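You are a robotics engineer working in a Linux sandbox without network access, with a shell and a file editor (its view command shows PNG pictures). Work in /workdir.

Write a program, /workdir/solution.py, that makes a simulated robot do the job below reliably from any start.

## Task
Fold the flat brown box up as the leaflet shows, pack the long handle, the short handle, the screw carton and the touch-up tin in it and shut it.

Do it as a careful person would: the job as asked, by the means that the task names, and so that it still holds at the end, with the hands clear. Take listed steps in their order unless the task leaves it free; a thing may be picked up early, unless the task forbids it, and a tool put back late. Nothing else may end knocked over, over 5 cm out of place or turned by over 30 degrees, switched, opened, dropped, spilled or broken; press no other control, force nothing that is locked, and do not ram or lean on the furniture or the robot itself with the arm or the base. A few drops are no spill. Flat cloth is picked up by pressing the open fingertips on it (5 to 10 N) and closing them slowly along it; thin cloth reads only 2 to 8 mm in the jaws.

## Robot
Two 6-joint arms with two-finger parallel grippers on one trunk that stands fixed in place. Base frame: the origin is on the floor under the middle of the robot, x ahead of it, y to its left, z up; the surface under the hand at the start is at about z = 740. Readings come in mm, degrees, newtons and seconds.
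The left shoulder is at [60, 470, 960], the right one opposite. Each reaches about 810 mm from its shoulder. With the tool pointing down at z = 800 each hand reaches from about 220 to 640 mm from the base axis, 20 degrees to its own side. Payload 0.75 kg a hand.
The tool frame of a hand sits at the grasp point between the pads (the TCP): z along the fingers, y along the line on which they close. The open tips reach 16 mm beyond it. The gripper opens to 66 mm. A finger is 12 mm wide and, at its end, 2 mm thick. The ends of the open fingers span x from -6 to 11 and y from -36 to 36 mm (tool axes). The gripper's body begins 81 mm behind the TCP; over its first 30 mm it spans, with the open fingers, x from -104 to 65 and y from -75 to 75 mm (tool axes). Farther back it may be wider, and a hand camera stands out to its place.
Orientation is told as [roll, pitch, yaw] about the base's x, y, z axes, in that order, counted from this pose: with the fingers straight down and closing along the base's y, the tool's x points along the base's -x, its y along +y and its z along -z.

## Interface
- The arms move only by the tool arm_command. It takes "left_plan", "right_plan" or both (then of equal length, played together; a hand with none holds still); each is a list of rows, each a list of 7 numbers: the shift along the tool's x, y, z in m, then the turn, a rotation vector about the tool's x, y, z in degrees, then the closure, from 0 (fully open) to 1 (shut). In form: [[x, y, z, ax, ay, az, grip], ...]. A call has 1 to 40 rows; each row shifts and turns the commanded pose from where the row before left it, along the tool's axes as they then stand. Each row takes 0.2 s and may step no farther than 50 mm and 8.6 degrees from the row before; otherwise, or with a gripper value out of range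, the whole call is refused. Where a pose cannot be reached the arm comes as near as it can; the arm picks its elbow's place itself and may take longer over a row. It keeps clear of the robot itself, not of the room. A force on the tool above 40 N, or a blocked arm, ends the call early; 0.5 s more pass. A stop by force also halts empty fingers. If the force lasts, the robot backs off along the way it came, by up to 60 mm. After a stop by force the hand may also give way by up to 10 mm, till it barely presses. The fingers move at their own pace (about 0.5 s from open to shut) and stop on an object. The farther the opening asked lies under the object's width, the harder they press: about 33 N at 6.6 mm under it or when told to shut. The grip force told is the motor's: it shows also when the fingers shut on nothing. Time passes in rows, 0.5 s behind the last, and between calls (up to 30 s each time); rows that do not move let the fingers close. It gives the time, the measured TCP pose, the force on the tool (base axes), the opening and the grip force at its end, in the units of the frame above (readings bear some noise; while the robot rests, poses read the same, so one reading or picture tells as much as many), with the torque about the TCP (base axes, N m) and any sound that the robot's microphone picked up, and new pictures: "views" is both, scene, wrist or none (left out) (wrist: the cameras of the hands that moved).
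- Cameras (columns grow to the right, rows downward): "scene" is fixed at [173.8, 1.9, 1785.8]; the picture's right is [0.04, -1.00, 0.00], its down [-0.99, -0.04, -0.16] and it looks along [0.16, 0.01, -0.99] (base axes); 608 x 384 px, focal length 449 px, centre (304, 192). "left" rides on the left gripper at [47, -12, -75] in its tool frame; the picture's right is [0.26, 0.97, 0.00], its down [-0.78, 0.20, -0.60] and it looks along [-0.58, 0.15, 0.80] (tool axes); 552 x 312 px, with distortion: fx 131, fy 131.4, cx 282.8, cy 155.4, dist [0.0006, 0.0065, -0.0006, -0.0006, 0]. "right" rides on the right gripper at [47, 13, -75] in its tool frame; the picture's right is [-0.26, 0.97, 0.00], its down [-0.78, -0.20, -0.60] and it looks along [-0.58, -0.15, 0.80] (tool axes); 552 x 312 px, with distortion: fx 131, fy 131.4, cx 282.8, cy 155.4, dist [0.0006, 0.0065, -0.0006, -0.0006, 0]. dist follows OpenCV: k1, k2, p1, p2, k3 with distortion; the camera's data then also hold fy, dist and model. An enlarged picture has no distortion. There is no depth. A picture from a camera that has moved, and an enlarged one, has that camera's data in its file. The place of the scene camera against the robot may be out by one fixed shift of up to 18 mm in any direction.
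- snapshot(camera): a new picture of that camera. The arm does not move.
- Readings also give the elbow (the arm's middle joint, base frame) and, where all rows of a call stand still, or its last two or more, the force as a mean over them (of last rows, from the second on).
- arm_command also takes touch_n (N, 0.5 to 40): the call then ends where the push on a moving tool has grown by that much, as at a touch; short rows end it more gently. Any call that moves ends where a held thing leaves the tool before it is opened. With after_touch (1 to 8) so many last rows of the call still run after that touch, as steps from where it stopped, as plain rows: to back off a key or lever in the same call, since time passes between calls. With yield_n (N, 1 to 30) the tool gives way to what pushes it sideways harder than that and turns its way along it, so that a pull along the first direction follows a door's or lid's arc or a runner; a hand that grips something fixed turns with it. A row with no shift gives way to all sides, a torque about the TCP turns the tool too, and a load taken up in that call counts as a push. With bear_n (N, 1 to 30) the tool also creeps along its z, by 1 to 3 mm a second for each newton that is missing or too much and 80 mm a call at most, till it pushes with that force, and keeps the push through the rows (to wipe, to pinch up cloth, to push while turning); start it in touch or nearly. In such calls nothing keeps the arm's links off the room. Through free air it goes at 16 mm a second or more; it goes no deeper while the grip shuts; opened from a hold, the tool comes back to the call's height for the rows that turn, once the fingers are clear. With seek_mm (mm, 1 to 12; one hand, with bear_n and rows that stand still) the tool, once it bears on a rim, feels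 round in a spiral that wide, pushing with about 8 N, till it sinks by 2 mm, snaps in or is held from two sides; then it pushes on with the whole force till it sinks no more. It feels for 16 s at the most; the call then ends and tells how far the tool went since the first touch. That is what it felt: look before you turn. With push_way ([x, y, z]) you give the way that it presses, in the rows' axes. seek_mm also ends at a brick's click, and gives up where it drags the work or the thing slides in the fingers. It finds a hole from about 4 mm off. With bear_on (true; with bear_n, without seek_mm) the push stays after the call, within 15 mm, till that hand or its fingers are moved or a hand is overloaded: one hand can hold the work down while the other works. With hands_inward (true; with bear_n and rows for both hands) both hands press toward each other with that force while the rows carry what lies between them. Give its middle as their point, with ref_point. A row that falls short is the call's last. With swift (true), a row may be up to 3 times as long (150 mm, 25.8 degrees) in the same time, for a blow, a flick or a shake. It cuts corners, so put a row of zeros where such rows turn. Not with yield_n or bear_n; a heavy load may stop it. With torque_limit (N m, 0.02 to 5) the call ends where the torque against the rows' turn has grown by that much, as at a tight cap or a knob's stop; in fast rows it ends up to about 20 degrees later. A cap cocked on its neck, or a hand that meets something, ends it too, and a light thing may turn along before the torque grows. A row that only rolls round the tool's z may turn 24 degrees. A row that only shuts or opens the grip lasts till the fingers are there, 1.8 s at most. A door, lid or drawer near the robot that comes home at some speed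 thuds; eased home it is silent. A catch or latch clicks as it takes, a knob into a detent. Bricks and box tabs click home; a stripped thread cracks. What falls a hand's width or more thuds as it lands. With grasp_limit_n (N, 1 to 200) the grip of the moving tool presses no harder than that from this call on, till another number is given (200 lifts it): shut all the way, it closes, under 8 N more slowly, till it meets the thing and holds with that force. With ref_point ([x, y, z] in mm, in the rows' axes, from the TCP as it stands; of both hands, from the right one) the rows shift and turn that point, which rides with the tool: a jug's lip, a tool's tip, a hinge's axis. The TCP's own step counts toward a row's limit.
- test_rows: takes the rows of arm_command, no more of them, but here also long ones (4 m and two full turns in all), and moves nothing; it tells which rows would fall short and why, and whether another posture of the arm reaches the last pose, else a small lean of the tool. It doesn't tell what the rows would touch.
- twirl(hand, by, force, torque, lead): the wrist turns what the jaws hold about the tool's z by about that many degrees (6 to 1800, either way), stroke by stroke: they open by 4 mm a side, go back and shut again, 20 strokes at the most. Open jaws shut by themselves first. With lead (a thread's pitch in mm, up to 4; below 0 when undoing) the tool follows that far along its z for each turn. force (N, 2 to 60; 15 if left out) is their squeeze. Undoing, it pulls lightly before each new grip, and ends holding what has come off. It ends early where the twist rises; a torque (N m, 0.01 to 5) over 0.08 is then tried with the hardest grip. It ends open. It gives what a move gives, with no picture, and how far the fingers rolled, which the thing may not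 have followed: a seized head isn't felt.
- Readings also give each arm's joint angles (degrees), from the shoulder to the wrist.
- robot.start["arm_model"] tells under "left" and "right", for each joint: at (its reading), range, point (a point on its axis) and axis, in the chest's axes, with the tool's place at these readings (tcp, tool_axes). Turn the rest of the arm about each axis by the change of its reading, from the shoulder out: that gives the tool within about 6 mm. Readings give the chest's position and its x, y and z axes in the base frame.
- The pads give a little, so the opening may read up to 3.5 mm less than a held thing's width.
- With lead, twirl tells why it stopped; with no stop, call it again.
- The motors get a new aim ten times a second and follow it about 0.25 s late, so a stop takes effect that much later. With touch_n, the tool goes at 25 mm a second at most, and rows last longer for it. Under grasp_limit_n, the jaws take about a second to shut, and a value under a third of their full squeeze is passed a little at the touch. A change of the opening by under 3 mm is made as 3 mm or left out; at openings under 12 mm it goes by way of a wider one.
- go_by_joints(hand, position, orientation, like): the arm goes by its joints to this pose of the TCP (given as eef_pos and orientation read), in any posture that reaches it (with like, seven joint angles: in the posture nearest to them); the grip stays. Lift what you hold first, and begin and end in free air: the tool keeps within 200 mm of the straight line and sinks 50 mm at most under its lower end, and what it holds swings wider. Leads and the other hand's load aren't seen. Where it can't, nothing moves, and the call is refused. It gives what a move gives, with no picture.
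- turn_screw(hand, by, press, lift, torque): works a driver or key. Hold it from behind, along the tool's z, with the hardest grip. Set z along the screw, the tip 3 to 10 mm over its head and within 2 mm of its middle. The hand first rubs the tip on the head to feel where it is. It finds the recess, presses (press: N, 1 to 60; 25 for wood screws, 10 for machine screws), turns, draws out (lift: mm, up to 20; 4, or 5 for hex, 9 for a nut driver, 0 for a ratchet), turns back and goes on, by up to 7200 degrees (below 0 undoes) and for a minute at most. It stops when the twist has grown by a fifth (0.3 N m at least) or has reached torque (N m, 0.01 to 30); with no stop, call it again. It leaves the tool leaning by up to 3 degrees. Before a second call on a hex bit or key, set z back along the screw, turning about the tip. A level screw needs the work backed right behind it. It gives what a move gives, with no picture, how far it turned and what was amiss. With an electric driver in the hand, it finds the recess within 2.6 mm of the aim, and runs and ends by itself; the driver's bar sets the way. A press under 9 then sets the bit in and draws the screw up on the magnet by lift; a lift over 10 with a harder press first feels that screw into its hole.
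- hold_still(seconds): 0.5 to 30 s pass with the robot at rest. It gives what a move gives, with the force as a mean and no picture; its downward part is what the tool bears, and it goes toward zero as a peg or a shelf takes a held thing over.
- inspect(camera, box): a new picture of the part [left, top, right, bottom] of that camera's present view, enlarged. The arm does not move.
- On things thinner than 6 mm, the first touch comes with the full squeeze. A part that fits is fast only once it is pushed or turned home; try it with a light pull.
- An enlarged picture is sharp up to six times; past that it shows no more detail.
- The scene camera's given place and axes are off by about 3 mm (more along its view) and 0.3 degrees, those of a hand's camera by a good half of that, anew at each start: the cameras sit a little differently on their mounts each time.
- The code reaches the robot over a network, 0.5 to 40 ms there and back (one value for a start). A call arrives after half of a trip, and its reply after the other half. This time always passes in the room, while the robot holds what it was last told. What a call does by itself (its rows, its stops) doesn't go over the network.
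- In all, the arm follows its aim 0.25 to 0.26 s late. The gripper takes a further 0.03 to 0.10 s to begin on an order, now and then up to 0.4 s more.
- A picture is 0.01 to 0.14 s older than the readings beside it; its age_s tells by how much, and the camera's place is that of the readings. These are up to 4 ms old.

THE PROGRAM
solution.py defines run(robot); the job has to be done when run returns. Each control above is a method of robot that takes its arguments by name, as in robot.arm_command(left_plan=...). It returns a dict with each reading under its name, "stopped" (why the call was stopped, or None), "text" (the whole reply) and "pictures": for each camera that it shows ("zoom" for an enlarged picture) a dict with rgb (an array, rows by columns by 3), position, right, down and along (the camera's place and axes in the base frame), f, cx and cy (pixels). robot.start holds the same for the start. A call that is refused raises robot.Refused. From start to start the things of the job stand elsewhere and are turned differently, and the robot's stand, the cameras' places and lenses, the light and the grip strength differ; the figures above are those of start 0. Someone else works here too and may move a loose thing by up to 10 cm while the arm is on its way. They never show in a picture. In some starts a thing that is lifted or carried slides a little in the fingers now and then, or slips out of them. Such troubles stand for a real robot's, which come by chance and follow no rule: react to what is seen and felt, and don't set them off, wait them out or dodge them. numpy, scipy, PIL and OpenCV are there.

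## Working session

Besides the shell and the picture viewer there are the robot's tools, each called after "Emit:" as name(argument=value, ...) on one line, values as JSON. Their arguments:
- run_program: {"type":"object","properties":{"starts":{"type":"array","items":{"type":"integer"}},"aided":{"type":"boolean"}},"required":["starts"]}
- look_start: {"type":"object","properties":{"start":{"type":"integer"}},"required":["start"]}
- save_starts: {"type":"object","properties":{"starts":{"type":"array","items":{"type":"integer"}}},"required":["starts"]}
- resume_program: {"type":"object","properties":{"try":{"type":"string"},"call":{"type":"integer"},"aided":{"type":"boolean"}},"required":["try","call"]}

Start 0 reads:
clock: 0.0
left_eef_pos: [350.9, 44.9, 970.7]
left_orientation: [0.7, 0.5, -0.1]
left_ft_force: [-0.6, 0.5, -0.6]
left_torque: [-0.05, -0.03, 0.01]
left_finger_gap: 66.1
left_grasp_force: 0.0
left_joint angles: [55.6, 34.3, 0.0, 56.4, 0.1, 90.2, 55.4]
left_elbow: [182.9, 290.0, 1174.0]
right_eef_pos: [365.8, -292.6, 1034.1]
right_orientation: [-0.2, 0.5, 0.0]
right_ft_force: [0.6, 0.1, -0.5]
right_torque: [0.03, 0.03, 0.02]
right_finger_gap: 66.1
right_grasp_force: 0.1
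right_joint angles: [30.1, -0.5, 0.0, 95.6, 0.1, 85.5, 30.0]
right_elbow: [108.9, -442.0, 1261.1]
chest position: [0.0, 0.1, 960.0]
chest axes: [[1.0, -0.0002, 0.0], [0.0002, 1.0, 0.0], [0.0, 0.0, 1.0]]
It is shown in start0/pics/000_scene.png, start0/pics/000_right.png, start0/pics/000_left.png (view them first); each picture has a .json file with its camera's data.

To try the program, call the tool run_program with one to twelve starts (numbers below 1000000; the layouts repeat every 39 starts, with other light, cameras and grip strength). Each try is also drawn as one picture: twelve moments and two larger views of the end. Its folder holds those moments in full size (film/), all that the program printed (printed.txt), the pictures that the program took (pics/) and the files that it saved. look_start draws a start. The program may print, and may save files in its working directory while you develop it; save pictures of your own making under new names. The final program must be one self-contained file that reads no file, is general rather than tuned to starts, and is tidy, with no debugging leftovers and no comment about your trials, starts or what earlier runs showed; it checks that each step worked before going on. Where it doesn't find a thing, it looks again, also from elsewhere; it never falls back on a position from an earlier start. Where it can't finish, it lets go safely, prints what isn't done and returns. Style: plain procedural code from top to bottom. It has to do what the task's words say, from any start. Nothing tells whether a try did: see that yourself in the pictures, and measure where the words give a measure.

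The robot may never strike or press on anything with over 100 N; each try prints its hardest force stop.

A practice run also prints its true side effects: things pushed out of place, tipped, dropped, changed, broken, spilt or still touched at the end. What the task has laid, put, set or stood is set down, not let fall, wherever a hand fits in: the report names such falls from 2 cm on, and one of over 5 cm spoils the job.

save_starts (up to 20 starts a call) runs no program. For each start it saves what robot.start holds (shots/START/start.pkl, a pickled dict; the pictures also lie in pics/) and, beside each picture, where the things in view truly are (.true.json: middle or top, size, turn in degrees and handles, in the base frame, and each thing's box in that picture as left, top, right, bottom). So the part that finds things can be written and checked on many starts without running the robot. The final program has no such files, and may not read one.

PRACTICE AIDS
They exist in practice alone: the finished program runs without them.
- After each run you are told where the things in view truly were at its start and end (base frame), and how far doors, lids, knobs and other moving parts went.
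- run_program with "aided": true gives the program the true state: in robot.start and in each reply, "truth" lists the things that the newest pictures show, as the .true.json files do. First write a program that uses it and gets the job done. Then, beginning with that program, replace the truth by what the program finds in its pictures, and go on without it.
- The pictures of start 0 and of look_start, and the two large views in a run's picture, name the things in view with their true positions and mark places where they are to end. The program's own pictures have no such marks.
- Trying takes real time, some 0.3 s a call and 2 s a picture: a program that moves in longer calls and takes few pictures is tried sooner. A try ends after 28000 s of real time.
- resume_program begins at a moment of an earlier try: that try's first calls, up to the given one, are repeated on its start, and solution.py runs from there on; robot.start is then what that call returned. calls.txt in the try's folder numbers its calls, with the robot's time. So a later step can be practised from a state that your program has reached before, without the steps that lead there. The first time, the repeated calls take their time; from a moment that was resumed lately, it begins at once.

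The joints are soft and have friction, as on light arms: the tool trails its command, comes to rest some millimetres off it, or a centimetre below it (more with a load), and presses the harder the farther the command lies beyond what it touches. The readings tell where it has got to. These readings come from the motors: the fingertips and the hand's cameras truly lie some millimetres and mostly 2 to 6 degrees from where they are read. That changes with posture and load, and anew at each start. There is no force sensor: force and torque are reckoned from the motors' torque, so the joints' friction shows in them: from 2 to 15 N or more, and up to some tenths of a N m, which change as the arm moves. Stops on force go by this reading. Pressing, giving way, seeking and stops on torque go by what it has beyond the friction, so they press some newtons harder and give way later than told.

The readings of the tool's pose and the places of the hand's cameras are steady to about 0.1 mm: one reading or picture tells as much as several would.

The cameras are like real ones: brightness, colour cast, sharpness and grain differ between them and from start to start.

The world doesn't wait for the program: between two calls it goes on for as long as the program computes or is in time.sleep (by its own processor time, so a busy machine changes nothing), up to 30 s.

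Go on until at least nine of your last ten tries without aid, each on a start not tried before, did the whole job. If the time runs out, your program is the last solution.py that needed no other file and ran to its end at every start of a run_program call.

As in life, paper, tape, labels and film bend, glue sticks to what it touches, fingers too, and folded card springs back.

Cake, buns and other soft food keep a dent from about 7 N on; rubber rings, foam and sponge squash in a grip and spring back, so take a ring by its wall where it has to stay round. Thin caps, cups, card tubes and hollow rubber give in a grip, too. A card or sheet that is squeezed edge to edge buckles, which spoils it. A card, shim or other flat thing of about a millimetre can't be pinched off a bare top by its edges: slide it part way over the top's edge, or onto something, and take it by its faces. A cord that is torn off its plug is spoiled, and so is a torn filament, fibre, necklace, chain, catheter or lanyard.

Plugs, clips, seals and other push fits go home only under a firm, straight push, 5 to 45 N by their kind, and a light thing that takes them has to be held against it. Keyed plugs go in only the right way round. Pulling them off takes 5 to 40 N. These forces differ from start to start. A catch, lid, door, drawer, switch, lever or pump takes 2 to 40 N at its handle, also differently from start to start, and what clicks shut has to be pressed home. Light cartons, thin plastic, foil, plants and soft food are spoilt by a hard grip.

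```bash
cd /workdir; ls -laR . | head -50; cat start0/pics/*.json; nproc; free -g; python3 -c "import numpy, scipy, cv2, PIL; print(numpy.__version__, scipy.__version__, cv2.__version__, PIL.__version__)"
```

```text
.:
total 16
drwxr-xr-x  4 agent agent 4096 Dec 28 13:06 .
drwxr-xr-x 22 root  root  4096 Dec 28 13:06 ..
drwxr-xr-x  2 agent agent 4096 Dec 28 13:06 pics
drwxr-xr-x  3 agent agent 4096 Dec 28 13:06 start0

./pics:
total 8
drwxr-xr-x 2 agent agent 4096 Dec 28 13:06 .
drwxr-xr-x 4 agent agent 4096 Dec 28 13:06 ..

./start0:
total 12
drwxr-xr-x 3 agent agent 4096 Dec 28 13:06 .
drwxr-xr-x 4 agent agent 4096 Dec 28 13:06 ..
drwxr-xr-x 2 agent agent 4096 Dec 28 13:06 pics

./start0/pics:
total 812
drwxr-xr-x 2 agent agent   4096 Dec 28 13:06 .
drwxr-xr-x 3 agent agent   4096 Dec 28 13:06 ..
-rw-r--r-- 1 agent agent    273 Jan  1  1970 000_left.json
-rw-r--r-- 1 agent agent 235053 Jan  1  1970 000_left.png
-rw-r--r-- 1 agent agent    278 Jan  1  1970 000_right.json
-rw-r--r-- 1 agent agent 265989 Jan  1  1970 000_right.png
-rw-r--r-- 1 agent agent    193 Jan  1  1970 000_scene.json
-rw-r--r-- 1 agent agent 305234 Jan  1  1970 000_scene.png
{"position": [304.6, 29.0, 1046.4], "right": [-0.2548, 0.9669, 0.0147], "down": [0.781, 0.1968, 0.5927], "along": [0.5701, 0.1625, -0.8053], "f": 131.0, "cx": 282.8, "cy": 155.4, "fy": 131.4, "dist": [0.0006, 0.0065, -0.0006, -0.0006, 0], "model": "radial", "age_s": 0.048}{"position": [319.7, -279.4, 1110.7], "right": [0.2539, 0.9672, -0.0057], "down": [0.7812, -0.2015, 0.5908], "along": [0.5703, -0.1545, -0.8068], "f": 131.0, "cx": 282.8, "cy": 155.4, "fy": 131.4, "dist": [0.0006, 0.0065, -0.0006, -0.0006, 0], "model": "radial", "age_s": 0.039}{"position": [173.8, 1.9, 1785.8], "right": [0.037, -0.9993, 0.0], "down": [-0.9869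, -0.0365, -0.1572], "along": [0.1571, 0.0058, -0.9876], "f": 448.6, "cx": 304.0, "cy": 192.0, "age_s": 0.117}2
               total        used        free      shared  buff/cache   available
Mem:               3           0           3           0           0           3
Swap:              0           0           0
2.3.5 1.16.1 4.12.0 12.3.0
```

View /workdir/start0/pics/000_scene.png

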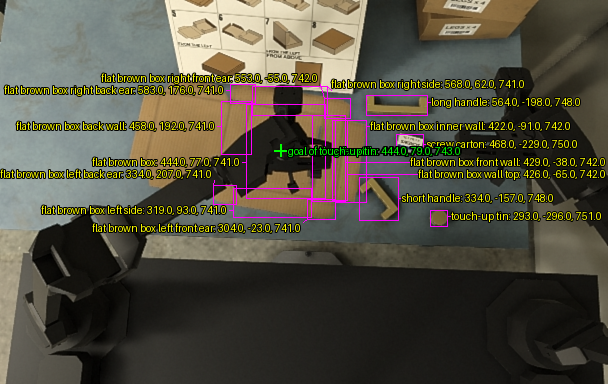

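View /workdir/start0/pics/000_left.png

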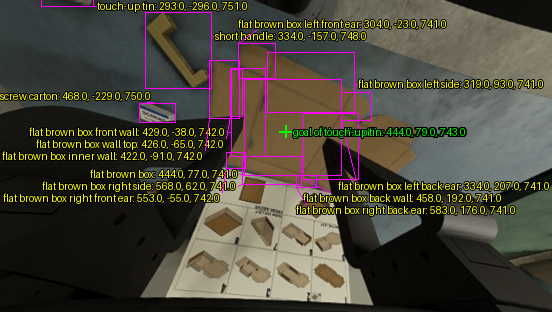

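View /workdir/start0/pics/000_right.png

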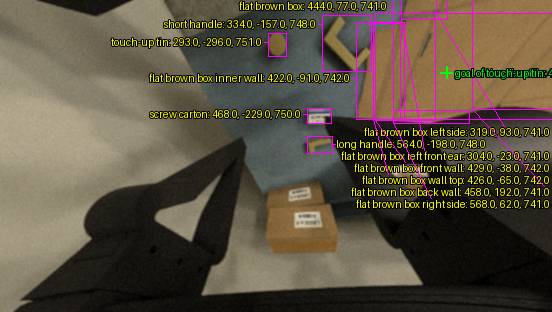

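Emit:
save_starts(starts=[0,1,2,3,4,5,6,7,8,9,10,11,12,13,14,15,16,17,18,19])

```text
shots/0: start.pkl, pics/000_scene.true.json, pics/000_right.true.json, pics/000_left.true.json
shots/1: start.pkl, pics/000_scene.true.json, pics/000_right.true.json, pics/000_left.true.json
shots/2: start.pkl, pics/000_scene.true.json, pics/000_right.true.json, pics/000_left.true.json
shots/3: start.pkl, pics/000_scene.true.json, pics/000_right.true.json, pics/000_left.true.json
shots/4: start.pkl, pics/000_scene.true.json, pics/000_right.true.json, pics/000_left.true.json
shots/5: start.pkl, pics/000_scene.true.json, pics/000_right.true.json, pics/000_left.true.json
shots/6: start.pkl, pics/000_scene.true.json, pics/000_right.true.json, pics/000_left.true.json
shots/7: start.pkl, pics/000_scene.true.json, pics/000_right.true.json, pics/000_left.true.json
shots/8: start.pkl, pics/000_scene.true.json, pics/000_right.true.json, pics/000_left.true.json
shots/9: start.pkl, pics/000_scene.true.json, pics/000_right.true.json, pics/000_left.true.json
shots/10: start.pkl, pics/000_scene.true.json, pics/000_right.true.json, pics/000_left.true.json
shots/11: start.pkl, pics/000_scene.true.json, pics/000_right.true.json, pics/000_left.true.json
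shots/12: start.pkl, pics/000_scene.true.json, pics/000_right.true.json, pics/000_left.true.json
shots/13: start.pkl, pics/000_scene.true.json, pics/000_right.true.json, pics/000_left.true.json
shots/14: start.pkl, pics/000_scene.true.json, pics/000_right.true.json, pics/000_left.true.json
shots/15: start.pkl, pics/000_scene.true.json, pics/000_right.true.json, pics/000_left.true.json
shots/16: start.pkl, pics/000_scene.true.json, pics/000_right.true.json, pics/000_left.true.json
shots/17: start.pkl, pics/000_scene.true.json, pics/000_right.true.json, pics/000_left.true.json
shots/18: start.pkl, pics/000_scene.true.json, pics/000_right.true.json, pics/000_left.true.json
shots/19: start.pkl, pics/000_scene.true.json, pics/000_right.true.json, pics/000_left.true.json
```

```bash
cd /workdir; ls -R shots | head -30; ls pics | head; cat shots/0/*.true.json shots/0/pics/*scene*.true.json 2>/dev/null | head -400
```

```text
shots:
0
1
10
11
12
13
14
15
16
17
18
19
2
3
4
5
6
7
8
9

shots/0:
pics
start.pkl

shots/0/pics:
000_left.json
000_left.png
000_left.true.json
{"time_s": 0.0, "things": [{"name": "flat brown box", "centre": [444.0, 77.0, 741.0], "size": [203.0, 183.0, 3.0], "yaw": -7.0, "tilt": 0, "foot_top_z": [740.0, 743.0], "box": [246, 104, 325, 198]}, {"name": "long handle", "centre": [564.0, -198.0, 748.0], "size": [144.0, 40.0, 16.0], "yaw": 90.0, "tilt": 0, "foot_top_z": [740.0, 756.0], "box": [366, 95, 427, 115]}, {"name": "flat brown box inside", "top": [444.0, 79.0, 743.0], "size": [176.0, 146.0], "yaw": -7.0}, {"name": "short handle", "centre": [334.0, -157.0, 748.0], "size": [96.0, 40.0, 16.0], "yaw": -140.0, "tilt": 0, "foot_top_z": [740.0, 756.0], "box": [359, 177, 398, 220]}, {"name": "screw carton", "centre": [468.0, -229.0, 750.0], "size": [56.0, 34.0, 20.0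], "yaw": 77.0, "tilt": 0, "foot_top_z": [740.0, 760.0], "box": [396, 134, 423, 154]}, {"name": "touch-up tin", "centre": [293.0, -296.0, 751.0], "size": [36.0, 36.0, 22.0], "yaw": 133.0, "tilt": 0, "foot_top_z": [740.0, 762.0], "box": [430, 210, 447, 226]}, {"name": "flat brown box left side", "centre": [319.0, 93.0, 741.0], "moves": "turns", "axis": [0.13, 0.99, 0.0], "pivot": [343.0, 90.0, 741.0], "now": 0.0, "shut_open": [90.0, 0.0], "box": [233, 188, 311, 217]}, {"name": "flat brown box left front ear", "centre": [304.0, -23.0, 741.0], "handles": [[311.0, -47.0, 741.0]], "moves": "turns", "axis": [-0.99, 0.13, 0.0], "pivot": [307.0, 6.0, 741.0], "now": 0.0, "shut_open": [90.0, 0.0], "box": [307, 199, 335, 219]}, {"name": "flat brown box front wall", "centre": [429.0, -38.0, 742.0], "moves": "turns", "axis": [-0.99, 0.13, 0.0], "pivot": [432.0, -14.0, 741.0], "now": 0.0, "shut_open": [90.0, 0.0], "box": [312, 115, 345, 201]}, {"name": "flat brown box wall top", "centre": [426.0, -65.0, 742.0], "moves": "turns", "axis": [-0.99, 0.13, 0.0], "pivot": [426.0, -61.0, 742.0], "now": 0.0, "shut_open": [90.0, 0.0], "box": [332, 120, 347, 200]}, {"name": "flat brown box inner wall", "centre": [422.0, -91.0, 742.0], "handles": [[420.0, -107.0, 742.0]], "moves": "turns", "axis": [-0.99, 0.13, 0.0], "pivot": [425.0, -68.0, 742.0], "now": 0.0, "shut_open": [90.0, 0.0], "box": [335, 120, 366, 202]}, {"name": "flat brown box left back ear", "centre": [334.0, 207.0, 741.0], "handles": [[346.0, 226.0, 741.0]], "moves": "turns", "axis": [0.99, -0.13, 0.0], "pivot": [329.0, 181.0, 741.0], "now": 0.0, "shut_open": [90.0, 0.0], "box": [213, 185, 236, 204]}, {"name": "flat brown box back wall", "centre": [458.0, 192.0, 741.0], "moves": "turns", "axis": [0.99, -0.13, 0.0], "pivot": [455.0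, 168.0, 741.0], "now": 0.0, "shut_open": [90.0, 0.0], "box": [221, 101, 251, 154]}, {"name": "flat brown box right side", "centre": [568.0, 62.0, 741.0], "moves": "turns", "axis": [-0.13, -0.99, 0.0], "pivot": [544.0, 65.0, 741.0], "now": 0.0, "shut_open": [90.0, 0.0], "box": [252, 86, 327, 115]}, {"name": "flat brown box right front ear", "centre": [553.0, -55.0, 742.0], "handles": [[546.0, -77.0, 742.0]], "moves": "turns", "axis": [-0.99, 0.13, 0.0], "pivot": [558.0, -26.0, 742.0], "now": -0.0, "shut_open": [90.0, 0.0], "box": [324, 98, 350, 118]}, {"name": "flat brown box right back ear", "centre": [583.0, 176.0, 741.0], "handles": [[581.0, 197.0, 741.0]], "moves": "turns", "axis": [0.99, -0.13, 0.0], "pivot": [580.0, 149.0, 741.0], "now": 0.0, "shut_open": [90.0, 0.0], "box": [230, 84, 255, 103]}]}
```

```bash
cd /workdir; python3 -c "
import pickle, json
s=pickle.load(open('shots/0/start.pkl','rb'))
for k,v in s.items():
    if k=='pictures':
        for c,p in v.items(): print(c,{kk:(vv if kk!='rgb' else vv.shape) for kk,vv in p.items()})
    else: print(k,':',v)
for c in ['left','right']:
  for t in json.load(open(f'shots/0/pics/000_{c}.true.json'))['things']: print(t)
"
python3 -c "
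from PIL import Image
im=Image.open('/workdir/shots/0/pics/000_scene.png'); im.resize((im.width*2,im.height*2),Image.LANCZOS).save('/tmp/a.png')"
```

```text
stopped : None
text : clock: 0.0
left_eef_pos: [350.9, 44.9, 970.7]
left_orientation: [0.7, 0.5, -0.1]
left_ft_force: [-0.6, 0.5, -0.6]
left_torque: [-0.05, -0.03, 0.01]
left_finger_gap: 66.1
left_grasp_force: 0.0
left_joint angles: [55.6, 34.3, 0.0, 56.4, 0.1, 90.2, 55.4]
left_elbow: [182.9, 290.0, 1174.0]
right_eef_pos: [365.8, -292.6, 1034.1]
right_orientation: [-0.2, 0.5, 0.0]
right_ft_force: [0.6, 0.1, -0.5]
right_torque: [0.03, 0.03, 0.02]
right_finger_gap: 66.1
right_grasp_force: 0.1
right_joint angles: [30.1, -0.5, 0.0, 95.6, 0.1, 85.5, 30.0]
right_elbow: [108.9, -442.0, 1261.1]
chest position: [0.0, 0.1, 960.0]
chest axes: [[1.0, -0.0002, 0.0], [0.0002, 1.0, 0.0], [0.0, 0.0, 1.0]]
clock : 0.0
left_eef_pos : [350.9, 44.9, 970.7]
left_orientation : [0.7, 0.5, -0.1]
left_ft_force : [-0.6, 0.5, -0.6]
left_torque : [-0.05, -0.03, 0.01]
left_finger_gap : 66.1
left_grasp_force : 0.0
left_joint angles : [55.6, 34.3, 0.0, 56.4, 0.1, 90.2, 55.4]
left_elbow : [182.9, 290.0, 1174.0]
right_eef_pos : [365.8, -292.6, 1034.1]
right_orientation : [-0.2, 0.5, 0.0]
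right_ft_force : [0.6, 0.1, -0.5]
right_torque : [0.03, 0.03, 0.02]
right_finger_gap : 66.1
right_grasp_force : 0.1
right_joint angles : [30.1, -0.5, 0.0, 95.6, 0.1, 85.5, 30.0]
right_elbow : [108.9, -442.0, 1261.1]
chest position : [0.0, 0.1, 960.0]
chest axes : [[1.0, -0.0002, 0.0], [0.0002, 1.0, 0.0], [0.0, 0.0, 1.0]]
scene {'position': array([ 173.8,    1.9, 1785.8]), 'right': array([ 0.037 , -0.9993,  0.    ]), 'down': array([-0.9869, -0.0365, -0.1572]), 'along': array([ 0.1571,  0.0058, -0.9876]), 'f': 448.6, 'cx': 304.0, 'cy': 192.0, 'age_s': 0.117, 'rgb': (384, 608, 3)}
right {'position': array([ 319.7, -279.4, 1110.7]), 'right': array([ 0.2539,  0.9672, -0.0057]), 'down': array([ 0.7812, -0.2015,  0.5908]), 'along': array([ 0.5703, -0.1545, -0.8068]), 'f': 131.0, 'cx': 282.8, 'cy': 155.4, 'fy': 131.4, 'dist': array([ 0.0006,  0.0065, -0.0006, -0.0006,  0.    ]), 'model': 'radial', 'age_s': 0.039, 'rgb': (312, 552, 3)}
left {'position': array([ 304.6,   29. , 1046.4]), 'right': array([-0.2548,  0.9669,  0.0147]), 'down': array([0.781 , 0.1968, 0.5927]), 'along': array([ 0.5701,  0.1625, -0.8053]), 'f': 131.0, 'cx': 282.8, 'cy': 155.4, 'fy': 131.4, 'dist': array([ 0.0006,  0.0065, -0.0006, -0.0006,  0.    ]), 'model': 'radial', 'age_s': 0.048, 'rgb': (312, 552, 3)}
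arm_model : {'left': {'at': [55.62, 34.3, 0.0, 56.42, 0.06, 90.17, 55.45], 'range': [[-175.0, 175.0], [-104.0, 70.0], [0.0, 0.0], [2.0, 178.0], [-175.0, 175.0], [-105.0, 126.0], [-175.0, 175.0]], 'point': [[60.0, 470.0, -48.1], [60.0, 470.0, 0.0], [60.0, 470.0, 0.0], [183.3, 289.9, 214.3], [296.2, 124.8, 211.7], [352.7, 42.3, 210.5], [351.6, 43.6, 105.7]], 'axis': [[0.0, 0.0, -1.0], [0.8253, 0.5647, 0.0], [0.0, 0.0, 0.0], [0.8253, 0.5647, 0.0], [-0.5647, 0.8252, 0.0126], [0.8253, 0.5647, -0.0011], [0.0097, -0.0123, 0.9999]], 'slides': [False, False, False, False, False, False, False], 'tcp': [350.8, 44.7, 10.8], 'tool_axes': [[-1.0, 0.0022, 0.009], [0.0023, 0.9999, 0.0122], [-0.0089, 0.0123, -0.9999]]}, 'right': {'at': [30.12, -0.52, 0.0, 95.62, 0.05, 85.48, 30.01], 'range': [[-175.0, 175.0], [-104.0, 70.0], [0.0, 0.0], [2.0, 178.0], [-175.0, 175.0], [-105.0, 126.0], [-175.0, 175.0]], 'point': [[60.0, -470.0, -48.0], [60.0, -470.0, 0.0], [60.0, -470.0, 0.0], [109.2, -441.5, 300.5], [281.5, -341.5, 282.7], [367.6, -291.6, 273.8], [366.7, -292.0, 169.1]], 'axis': [[0.0, 0.0, 1.0], [-0.5018, 0.865, 0.0], [0.0, 0.0, 0.0], [-0.5018, 0.865, 0.0], [0.8616, 0.4998, -0.089], [-0.5017, 0.865, 0.0009], [-0.0092, -0.0043, -0.9999]], 'slides': [False, False, False, False, False, False, False], 'tcp': [365.9, -292.4, 74.1], 'tool_axes': [[-1.0, -0.001, 0.0084], [-0.001, 1.0, -0.0043], [-0.0084, -0.0043, -1.0]]}}
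{'name': 'flat brown box', 'centre': [444.0, 77.0, 741.0], 'size': [203.0, 183.0, 3.0], 'yaw': -7.0, 'tilt': 0, 'foot_top_z': [740.0, 743.0], 'box': [244, 79, 341, 175]}
{'name': 'long handle', 'centre': [564.0, -198.0, 748.0], 'size': [144.0, 40.0, 16.0], 'yaw': 90.0, 'tilt': 0, 'foot_top_z': [740.0, 756.0]}
{'name': 'flat brown box inside', 'top': [444.0, 79.0, 743.0], 'size': [176.0, 146.0], 'yaw': -7.0}
{'name': 'short handle', 'centre': [334.0, -157.0, 748.0], 'size': [96.0, 40.0, 16.0], 'yaw': -140.0, 'tilt': 0, 'foot_top_z': [740.0, 756.0], 'box': [145, 12, 211, 88]}
{'name': 'screw carton', 'centre': [468.0, -229.0, 750.0], 'size': [56.0, 34.0, 20.0], 'yaw': 77.0, 'tilt': 0, 'foot_top_z': [740.0, 760.0], 'box': [139, 103, 175, 122]}
{'name': 'touch-up tin', 'centre': [293.0, -296.0, 751.0], 'size': [36.0, 36.0, 22.0], 'yaw': 133.0, 'tilt': 0, 'foot_top_z': [740.0, 762.0], 'box': [41, -20, 93, 6]}
{'name': 'flat brown box left side', 'centre': [319.0, 93.0, 741.0], 'moves': 'turns', 'axis': [0.13, 0.99, 0.0], 'pivot': [343.0, 90.0, 741.0], 'now': 0.0, 'shut_open': [90.0, 0.0], 'box': [267, 52, 354, 112]}
{'name': 'flat brown box left front ear', 'centre': [304.0, -23.0, 741.0], 'handles': [[311.0, -47.0, 741.0]], 'moves': 'turns', 'axis': [-0.99, 0.13, 0.0], 'pivot': [307.0, 6.0, 741.0], 'now': 0.0, 'shut_open': [90.0, 0.0], 'box': [238, 43, 275, 78]}
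{'name': 'flat brown box front wall', 'centre': [429.0, -38.0, 742.0], 'moves': 'turns', 'axis': [-0.99, 0.13, 0.0], 'pivot': [432.0, -14.0, 741.0], 'now': 0.0, 'shut_open': [90.0, 0.0], 'box': [231, 68, 265, 156]}
{'name': 'flat brown box wall top', 'centre': [426.0, -65.0, 742.0], 'moves': 'turns', 'axis': [-0.99, 0.13, 0.0], 'pivot': [426.0, -61.0, 742.0], 'now': 0.0, 'shut_open': [90.0, 0.0], 'box': [230, 69, 242, 116]}
{'name': 'flat brown box inner wall', 'centre': [422.0, -91.0, 742.0], 'handles': [[420.0, -107.0, 742.0]], 'moves': 'turns', 'axis': [-0.99, 0.13, 0.0], 'pivot': [425.0, -68.0, 742.0], 'now': 0.0, 'shut_open': [90.0, 0.0], 'box': [209, 60, 239, 118]}
{'name': 'flat brown box left back ear', 'centre': [334.0, 207.0, 741.0], 'handles': [[346.0, 226.0, 741.0]], 'moves': 'turns', 'axis': [0.99, -0.13, 0.0], 'pivot': [329.0, 181.0, 741.0], 'now': 0.0, 'shut_open': [90.0, 0.0], 'box': [341, 92, 371, 120]}
{'name': 'flat brown box back wall', 'centre': [458.0, 192.0, 741.0], 'moves': 'turns', 'axis': [0.99, -0.13, 0.0], 'pivot': [455.0, 168.0, 741.0], 'now': 0.0, 'shut_open': [90.0, 0.0], 'box': [303, 113, 358, 179]}
{'name': 'flat brown box right side', 'centre': [568.0, 62.0, 741.0], 'moves': 'turns', 'axis': [-0.13, -0.99, 0.0], 'pivot': [544.0, 65.0, 741.0], 'now': 0.0, 'shut_open': [90.0, 0.0], 'box': [242, 156, 301, 184]}
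{'name': 'flat brown box right front ear', 'centre': [553.0, -55.0, 742.0], 'handles': [[546.0, -77.0, 742.0]], 'moves': 'turns', 'axis': [-0.99, 0.13, 0.0], 'pivot': [558.0, -26.0, 742.0], 'now': -0.0, 'shut_open': [90.0, 0.0], 'box': [226, 152, 245, 168]}
{'name': 'flat brown box right back ear', 'centre': [583.0, 176.0, 741.0], 'handles': [[581.0, 197.0, 741.0]], 'moves': 'turns', 'axis': [0.99, -0.13, 0.0], 'pivot': [580.0, 149.0, 741.0], 'now': 0.0, 'shut_open': [90.0, 0.0], 'box': [296, 175, 316, 187]}
{'name': 'flat brown box', 'centre': [444.0, 77.0, 741.0], 'size': [203.0, 183.0, 3.0], 'yaw': -7.0, 'tilt': 0, 'foot_top_z': [740.0, 743.0], 'box': [393, -31, 592, 119]}
{'name': 'long handle', 'centre': [564.0, -198.0, 748.0], 'size': [144.0, 40.0, 16.0], 'yaw': 90.0, 'tilt': 0, 'foot_top_z': [740.0, 756.0], 'box': [307, 136, 332, 153]}
{'name': 'flat brown box inside', 'top': [444.0, 79.0, 743.0], 'size': [176.0, 146.0], 'yaw': -7.0}
{'name': 'short handle', 'centre': [334.0, -157.0, 748.0], 'size': [96.0, 40.0, 16.0], 'yaw': -140.0, 'tilt': 0, 'foot_top_z': [740.0, 756.0], 'box': [322, 15, 371, 71]}
{'name': 'screw carton', 'centre': [468.0, -229.0, 750.0], 'size': [56.0, 34.0, 20.0], 'yaw': 77.0, 'tilt': 0, 'foot_top_z': [740.0, 760.0], 'box': [307, 108, 331, 123]}
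{'name': 'touch-up tin', 'centre': [293.0, -296.0, 751.0], 'size': [36.0, 36.0, 22.0], 'yaw': 133.0, 'tilt': 0, 'foot_top_z': [740.0, 762.0], 'box': [268, 33, 286, 56]}
{'name': 'flat brown box left side', 'centre': [319.0, 93.0, 741.0], 'moves': 'turns', 'axis': [0.13, 0.99, 0.0], 'pivot': [343.0, 90.0, 741.0], 'now': 0.0, 'shut_open': [90.0, 0.0], 'box': [436, -27, 572, 13]}
{'name': 'flat brown box left front ear', 'centre': [304.0, -23.0, 741.0], 'handles': [[311.0, -47.0, 741.0]], 'moves': 'turns', 'axis': [-0.99, 0.13, 0.0], 'pivot': [307.0, 6.0, 741.0], 'now': 0.0, 'shut_open': [90.0, 0.0], 'box': [401, -10, 447, 19]}
{'name': 'flat brown box front wall', 'centre': [429.0, -38.0, 742.0], 'moves': 'turns', 'axis': [-0.99, 0.13, 0.0], 'pivot': [432.0, -14.0, 741.0], 'now': 0.0, 'shut_open': [90.0, 0.0], 'box': [375, 13, 435, 120]}
{'name': 'flat brown box wall top', 'centre': [426.0, -65.0, 742.0], 'moves': 'turns', 'axis': [-0.99, 0.13, 0.0], 'pivot': [426.0, -61.0, 742.0], 'now': 0.0, 'shut_open': [90.0, 0.0], 'box': [373, 22, 404, 119]}
{'name': 'flat brown box inner wall', 'centre': [422.0, -91.0, 742.0], 'handles': [[420.0, -107.0, 742.0]], 'moves': 'turns', 'axis': [-0.99, 0.13, 0.0], 'pivot': [425.0, -68.0, 742.0], 'now': 0.0, 'shut_open': [90.0, 0.0], 'box': [356, 23, 400, 119]}
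{'name': 'flat brown box left back ear', 'centre': [334.0, 207.0, 741.0], 'handles': [[346.0, 226.0, 741.0]], 'moves': 'turns', 'axis': [0.99, -0.13, 0.0], 'pivot': [329.0, 181.0, 741.0], 'now': 0.0, 'shut_open': [90.0, 0.0]}
{'name': 'flat brown box back wall', 'centre': [458.0, 192.0, 741.0], 'moves': 'turns', 'axis': [0.99, -0.13, 0.0], 'pivot': [455.0, 168.0, 741.0], 'now': 0.0, 'shut_open': [90.0, 0.0], 'box': [472, -36, 616, 109]}
{'name': 'flat brown box right side', 'centre': [568.0, 62.0, 741.0], 'moves': 'turns', 'axis': [-0.13, -0.99, 0.0], 'pivot': [544.0, 65.0, 741.0], 'now': 0.0, 'shut_open': [90.0, 0.0], 'box': [393, 110, 469, 123]}
{'name': 'flat brown box right front ear', 'centre': [553.0, -55.0, 742.0], 'handles': [[546.0, -77.0, 742.0]], 'moves': 'turns', 'axis': [-0.99, 0.13, 0.0], 'pivot': [558.0, -26.0, 742.0], 'now': -0.0, 'shut_open': [90.0, 0.0]}
{'name': 'flat brown box right back ear', 'centre': [583.0, 176.0, 741.0], 'handles': [[581.0, 197.0, 741.0]], 'moves': 'turns', 'axis': [0.99, -0.13, 0.0], 'pivot': [580.0, 149.0, 741.0], 'now': 0.0, 'shut_open': [90.0, 0.0]}
```

View /tmp/a.png

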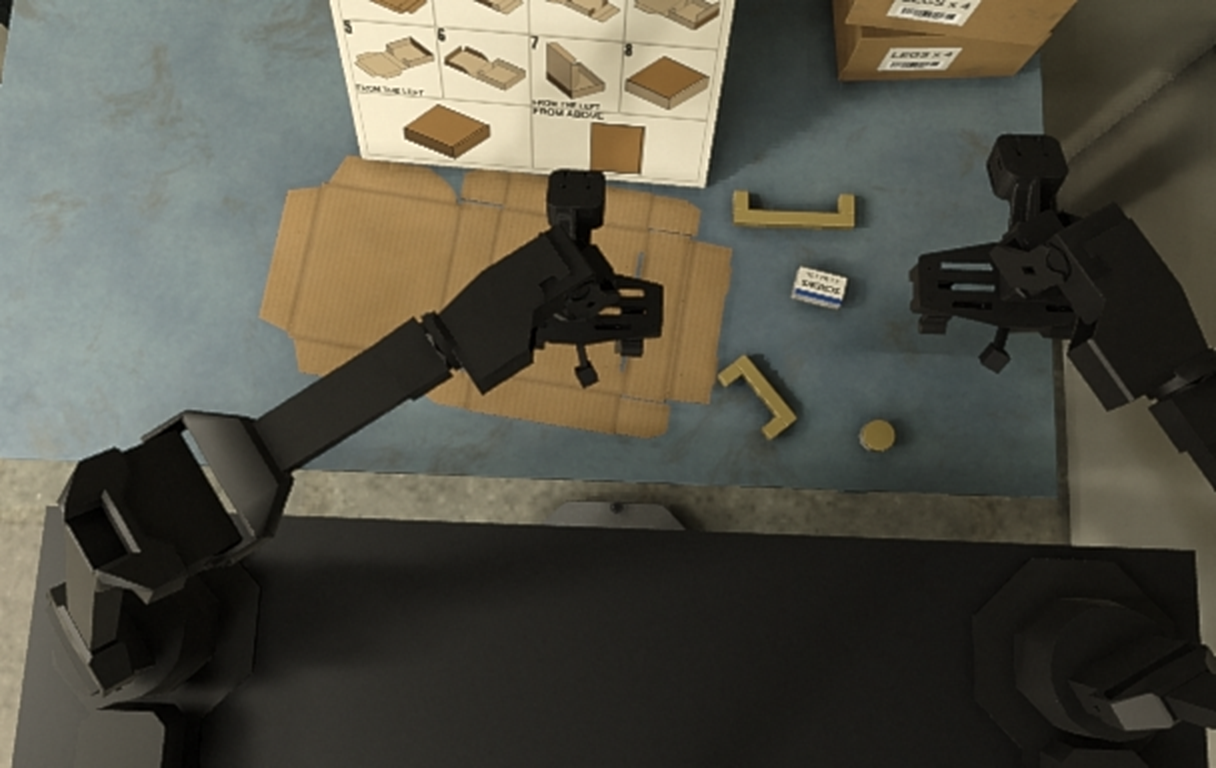

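```bash
cd /workdir; python3 -c "
from PIL import Image
for k in range(2):
    M=Image.new('RGB',(608*3,300*4))
    for i in range(10):
        im=Image.open(f'shots/{i+10*k}/pics/000_scene.png').crop((0,0,608,300))
        M.paste(im,(608*(i%3),300*(i//3)))
    M.save(f'/tmp/m{k}.png')
import json
for i in range(20):
    T=json.load(open(f'shots/{i}/pics/000_scene.true.json'))['things']
    print(i,[(t['name'][:6],t.get('centre',t.get('top')),t['size'],t['yaw']) for t in T if 'size' in t])
"
```

```text
0 [('flat b', [444.0, 77.0, 741.0], [203.0, 183.0, 3.0], -7.0), ('long h', [564.0, -198.0, 748.0], [144.0, 40.0, 16.0], 90.0), ('flat b', [444.0, 79.0, 743.0], [176.0, 146.0], -7.0), ('short ', [334.0, -157.0, 748.0], [96.0, 40.0, 16.0], -140.0), ('screw ', [468.0, -229.0, 750.0], [56.0, 34.0, 20.0], 77.0), ('touch-', [293.0, -296.0, 751.0], [36.0, 36.0, 22.0], 133.0)]
1 [('flat b', [360.0, 67.0, 741.0], [203.0, 183.0, 3.0], 13.0), ('long h', [377.0, -172.0, 748.0], [144.0, 40.0, 16.0], -3.0), ('flat b', [359.0, 69.0, 743.0], [176.0, 146.0], 13.0), ('short ', [263.0, -312.0, 748.0], [96.0, 40.0, 16.0], -173.0), ('screw ', [566.0, -366.0, 750.0], [56.0, 34.0, 20.0], 166.0), ('touch-', [467.0, -242.0, 751.0], [36.0, 36.0, 22.0], -77.0)]
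2 [('flat b', [300.0, 78.0, 741.0], [203.0, 183.0, 3.0], -3.0), ('long h', [261.0, -157.0, 748.0], [144.0, 40.0, 16.0], -3.0), ('flat b', [300.0, 79.0, 743.0], [176.0, 146.0], -3.0), ('short ', [400.0, -165.0, 748.0], [96.0, 40.0, 16.0], 141.0), ('screw ', [312.0, -252.0, 750.0], [56.0, 34.0, 20.0], 0.0), ('touch-', [495.0, -288.0, 751.0], [36.0, 36.0, 22.0], -70.0), ('packed', [715.0, -352.0, 890.0], [220.0, 140.0, 100.0], -95.0), ('packed', [715.0, -360.0, 790.0], [220.0, 140.0, 100.0], -86.0)]
3 [('flat b', [390.0, 8.0, 741.0], [203.0, 183.0, 3.0], -2.0), ('long h', [390.0, -291.0, 748.0], [144.0, 40.0, 16.0], 86.0), ('flat b', [390.0, 10.0, 743.0], [176.0, 146.0], -2.0), ('short ', [464.0, -269.0, 748.0], [96.0, 40.0, 16.0], -97.0), ('screw ', [571.0, -197.0, 750.0], [56.0, 34.0, 20.0], -23.0), ('touch-', [543.0, -325.0, 751.0], [36.0, 36.0, 22.0], 74.0)]
4 [('flat b', [359.0, 158.0, 741.0], [203.0, 183.0, 3.0], -4.0), ('long h', [402.0, -208.0, 748.0], [144.0, 40.0, 16.0], -148.0), ('flat b', [359.0, 160.0, 743.0], [176.0, 146.0], -4.0), ('short ', [524.0, -124.0, 748.0], [96.0, 40.0, 16.0], 98.0), ('screw ', [255.0, -253.0, 750.0], [56.0, 34.0, 20.0], 111.0), ('touch-', [391.0, -83.0, 751.0], [36.0, 36.0, 22.0], -168.0)]
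5 [('flat b', [387.0, 150.0, 741.0], [203.0, 183.0, 3.0], -11.0), ('long h', [363.0, -80.0, 748.0], [144.0, 40.0, 16.0], 174.0), ('flat b', [388.0, 152.0, 743.0], [176.0, 146.0], -11.0), ('short ', [400.0, -178.0, 748.0], [96.0, 40.0, 16.0], -88.0), ('screw ', [573.0, -2.0, 750.0], [56.0, 34.0, 20.0], -25.0), ('touch-', [546.0, -143.0, 751.0], [36.0, 36.0, 22.0], 180.0)]
6 [('flat b', [332.0, 63.0, 741.0], [203.0, 183.0, 3.0], 15.0), ('long h', [454.0, -336.0, 748.0], [144.0, 40.0, 16.0], -175.0), ('flat b', [332.0, 64.0, 743.0], [176.0, 146.0], 15.0), ('short ', [312.0, -359.0, 748.0], [96.0, 40.0, 16.0], 129.0), ('screw ', [452.0, -228.0, 750.0], [56.0, 34.0, 20.0], 65.0), ('touch-', [385.0, -239.0, 751.0], [36.0, 36.0, 22.0], 27.0), ('packed', [765.0, -402.0, 890.0], [220.0, 140.0, 100.0], -95.0)]
7 [('flat b', [451.0, 159.0, 741.0], [203.0, 183.0, 3.0], 31.0), ('long h', [353.0, -78.0, 748.0], [144.0, 40.0, 16.0], 16.0), ('flat b', [450.0, 160.0, 743.0], [176.0, 146.0], 31.0), ('short ', [385.0, -224.0, 748.0], [96.0, 40.0, 16.0], -72.0), ('screw ', [520.0, -193.0, 750.0], [56.0, 34.0, 20.0], -7.0), ('touch-', [473.0, -95.0, 751.0], [36.0, 36.0, 22.0], -73.0), ('packed', [815.0, -252.0, 890.0], [220.0, 140.0, 100.0], -95.0)]
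8 [('flat b', [405.0, 210.0, 741.0], [203.0, 183.0, 3.0], 26.0), ('long h', [368.0, -108.0, 748.0], [144.0, 40.0, 16.0], -139.0), ('flat b', [404.0, 212.0, 743.0], [176.0, 146.0], 26.0), ('short ', [391.0, -306.0, 748.0], [96.0, 40.0, 16.0], -168.0), ('screw ', [545.0, -50.0, 750.0], [56.0, 34.0, 20.0], 141.0), ('touch-', [659.0, -137.0, 751.0], [36.0, 36.0, 22.0], -151.0)]
9 [('flat b', [471.0, 275.0, 741.0], [203.0, 183.0, 3.0], 35.0), ('long h', [373.0, -47.0, 748.0], [144.0, 40.0, 16.0], -12.0), ('flat b', [470.0, 277.0, 743.0], [176.0, 146.0], 35.0), ('short ', [352.0, -220.0, 748.0], [96.0, 40.0, 16.0], 117.0), ('screw ', [547.0, -28.0, 750.0], [56.0, 34.0, 20.0], -130.0), ('touch-', [628.0, -207.0, 751.0], [36.0, 36.0, 22.0], 72.0)]
10 [('flat b', [279.0, 131.0, 741.0], [203.0, 183.0, 3.0], -20.0), ('long h', [227.0, -133.0, 748.0], [144.0, 40.0, 16.0], 15.0), ('flat b', [279.0, 132.0, 743.0], [176.0, 146.0], -20.0), ('short ', [375.0, -159.0, 748.0], [96.0, 40.0, 16.0], 99.0), ('screw ', [520.0, -169.0, 750.0], [56.0, 34.0, 20.0], -21.0), ('touch-', [371.0, -315.0, 751.0], [36.0, 36.0, 22.0], 135.0), ('packed', [715.0, -352.0, 890.0], [220.0, 140.0, 100.0], -95.0), ('packed', [715.0, -360.0, 790.0], [220.0, 140.0, 100.0], -86.0)]
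11 [('flat b', [447.0, 151.0, 741.0], [203.0, 183.0, 3.0], -12.0), ('long h', [404.0, -164.0, 748.0], [144.0, 40.0, 16.0], -57.0), ('flat b', [447.0, 152.0, 743.0], [176.0, 146.0], -12.0), ('short ', [523.0, -286.0, 748.0], [96.0, 40.0, 16.0], -79.0), ('screw ', [547.0, -118.0, 750.0], [56.0, 34.0, 20.0], -30.0), ('touch-', [406.0, -336.0, 751.0], [36.0, 36.0, 22.0], -86.0)]
12 [('flat b', [357.0, 78.0, 741.0], [203.0, 183.0, 3.0], 32.0), ('long h', [277.0, -213.0, 748.0], [144.0, 40.0, 16.0], -4.0), ('flat b', [356.0, 80.0, 743.0], [176.0, 146.0], 32.0), ('short ', [391.0, -339.0, 748.0], [96.0, 40.0, 16.0], -123.0), ('screw ', [396.0, -239.0, 750.0], [56.0, 34.0, 20.0], -4.0), ('touch-', [445.0, -438.0, 751.0], [36.0, 36.0, 22.0], 127.0), ('packed', [765.0, -402.0, 890.0], [220.0, 140.0, 100.0], -95.0), ('packed', [765.0, -410.0, 790.0], [220.0, 140.0, 100.0], -86.0)]
13 [('flat b', [319.0, 203.0, 741.0], [203.0, 183.0, 3.0], 32.0), ('long h', [278.0, -63.0, 748.0], [144.0, 40.0, 16.0], 15.0), ('flat b', [319.0, 205.0, 743.0], [176.0, 146.0], 32.0), ('short ', [230.0, -184.0, 748.0], [96.0, 40.0, 16.0], 162.0), ('screw ', [414.0, -130.0, 750.0], [56.0, 34.0, 20.0], 3.0), ('touch-', [430.0, -223.0, 751.0], [36.0, 36.0, 22.0], 43.0), ('packed', [715.0, -252.0, 890.0], [220.0, 140.0, 100.0], -95.0)]
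14 [('flat b', [427.0, 132.0, 741.0], [203.0, 183.0, 3.0], 13.0), ('long h', [391.0, -121.0, 748.0], [144.0, 40.0, 16.0], -158.0), ('flat b', [427.0, 134.0, 743.0], [176.0, 146.0], 13.0), ('short ', [552.0, -302.0, 748.0], [96.0, 40.0, 16.0], 86.0), ('screw ', [518.0, -125.0, 750.0], [56.0, 34.0, 20.0], 33.0), ('touch-', [609.0, -47.0, 751.0], [36.0, 36.0, 22.0], -70.0)]
15 [('flat b', [307.0, 169.0, 741.0], [203.0, 183.0, 3.0], 1.0), ('long h', [398.0, -191.0, 748.0], [144.0, 40.0, 16.0], -33.0), ('flat b', [307.0, 171.0, 743.0], [176.0, 146.0], 1.0), ('short ', [254.0, -271.0, 748.0], [96.0, 40.0, 16.0], -153.0), ('screw ', [509.0, -343.0, 750.0], [56.0, 34.0, 20.0], 12.0), ('touch-', [358.0, -287.0, 751.0], [36.0, 36.0, 22.0], 38.0), ('packed', [715.0, -352.0, 890.0], [220.0, 140.0, 100.0], -95.0)]
16 [('flat b', [434.0, 152.0, 741.0], [203.0, 183.0, 3.0], -10.0), ('long h', [465.0, -144.0, 748.0], [144.0, 40.0, 16.0], -118.0), ('flat b', [435.0, 154.0, 743.0], [176.0, 146.0], -10.0), ('short ', [222.0, -222.0, 748.0], [96.0, 40.0, 16.0], -90.0), ('screw ', [366.0, -347.0, 750.0], [56.0, 34.0, 20.0], -125.0), ('touch-', [563.0, -167.0, 751.0], [36.0, 36.0, 22.0], 94.0), ('packed', [715.0, -352.0, 890.0], [220.0, 140.0, 100.0], -95.0)]
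17 [('flat b', [486.0, 228.0, 741.0], [203.0, 183.0, 3.0], 14.0), ('long h', [484.0, -58.0, 748.0], [144.0, 40.0, 16.0], 147.0), ('flat b', [485.0, 230.0, 743.0], [176.0, 146.0], 14.0), ('short ', [324.0, -216.0, 748.0], [96.0, 40.0, 16.0], -40.0), ('screw ', [550.0, -249.0, 750.0], [56.0, 34.0, 20.0], -170.0), ('touch-', [423.0, -240.0, 751.0], [36.0, 36.0, 22.0], -53.0)]
18 [('flat b', [304.0, 153.0, 741.0], [203.0, 183.0, 3.0], -11.0), ('long h', [267.0, -125.0, 748.0], [144.0, 40.0, 16.0], 8.0), ('flat b', [304.0, 155.0, 743.0], [176.0, 146.0], -11.0), ('short ', [291.0, -326.0, 748.0], [96.0, 40.0, 16.0], 33.0), ('screw ', [489.0, -243.0, 750.0], [56.0, 34.0, 20.0], 50.0), ('touch-', [490.0, -171.0, 751.0], [36.0, 36.0, 22.0], -97.0)]
19 [('flat b', [360.0, 66.0, 741.0], [203.0, 183.0, 3.0], -2.0), ('long h', [601.0, -190.0, 748.0], [144.0, 40.0, 16.0], -168.0), ('flat b', [360.0, 68.0, 743.0], [176.0, 146.0], -2.0), ('short ', [395.0, -193.0, 748.0], [96.0, 40.0, 16.0], -166.0), ('screw ', [295.0, -248.0, 750.0], [56.0, 34.0, 20.0], -154.0), ('touch-', [477.0, -105.0, 751.0], [36.0, 36.0, 22.0], 5.0)]
```

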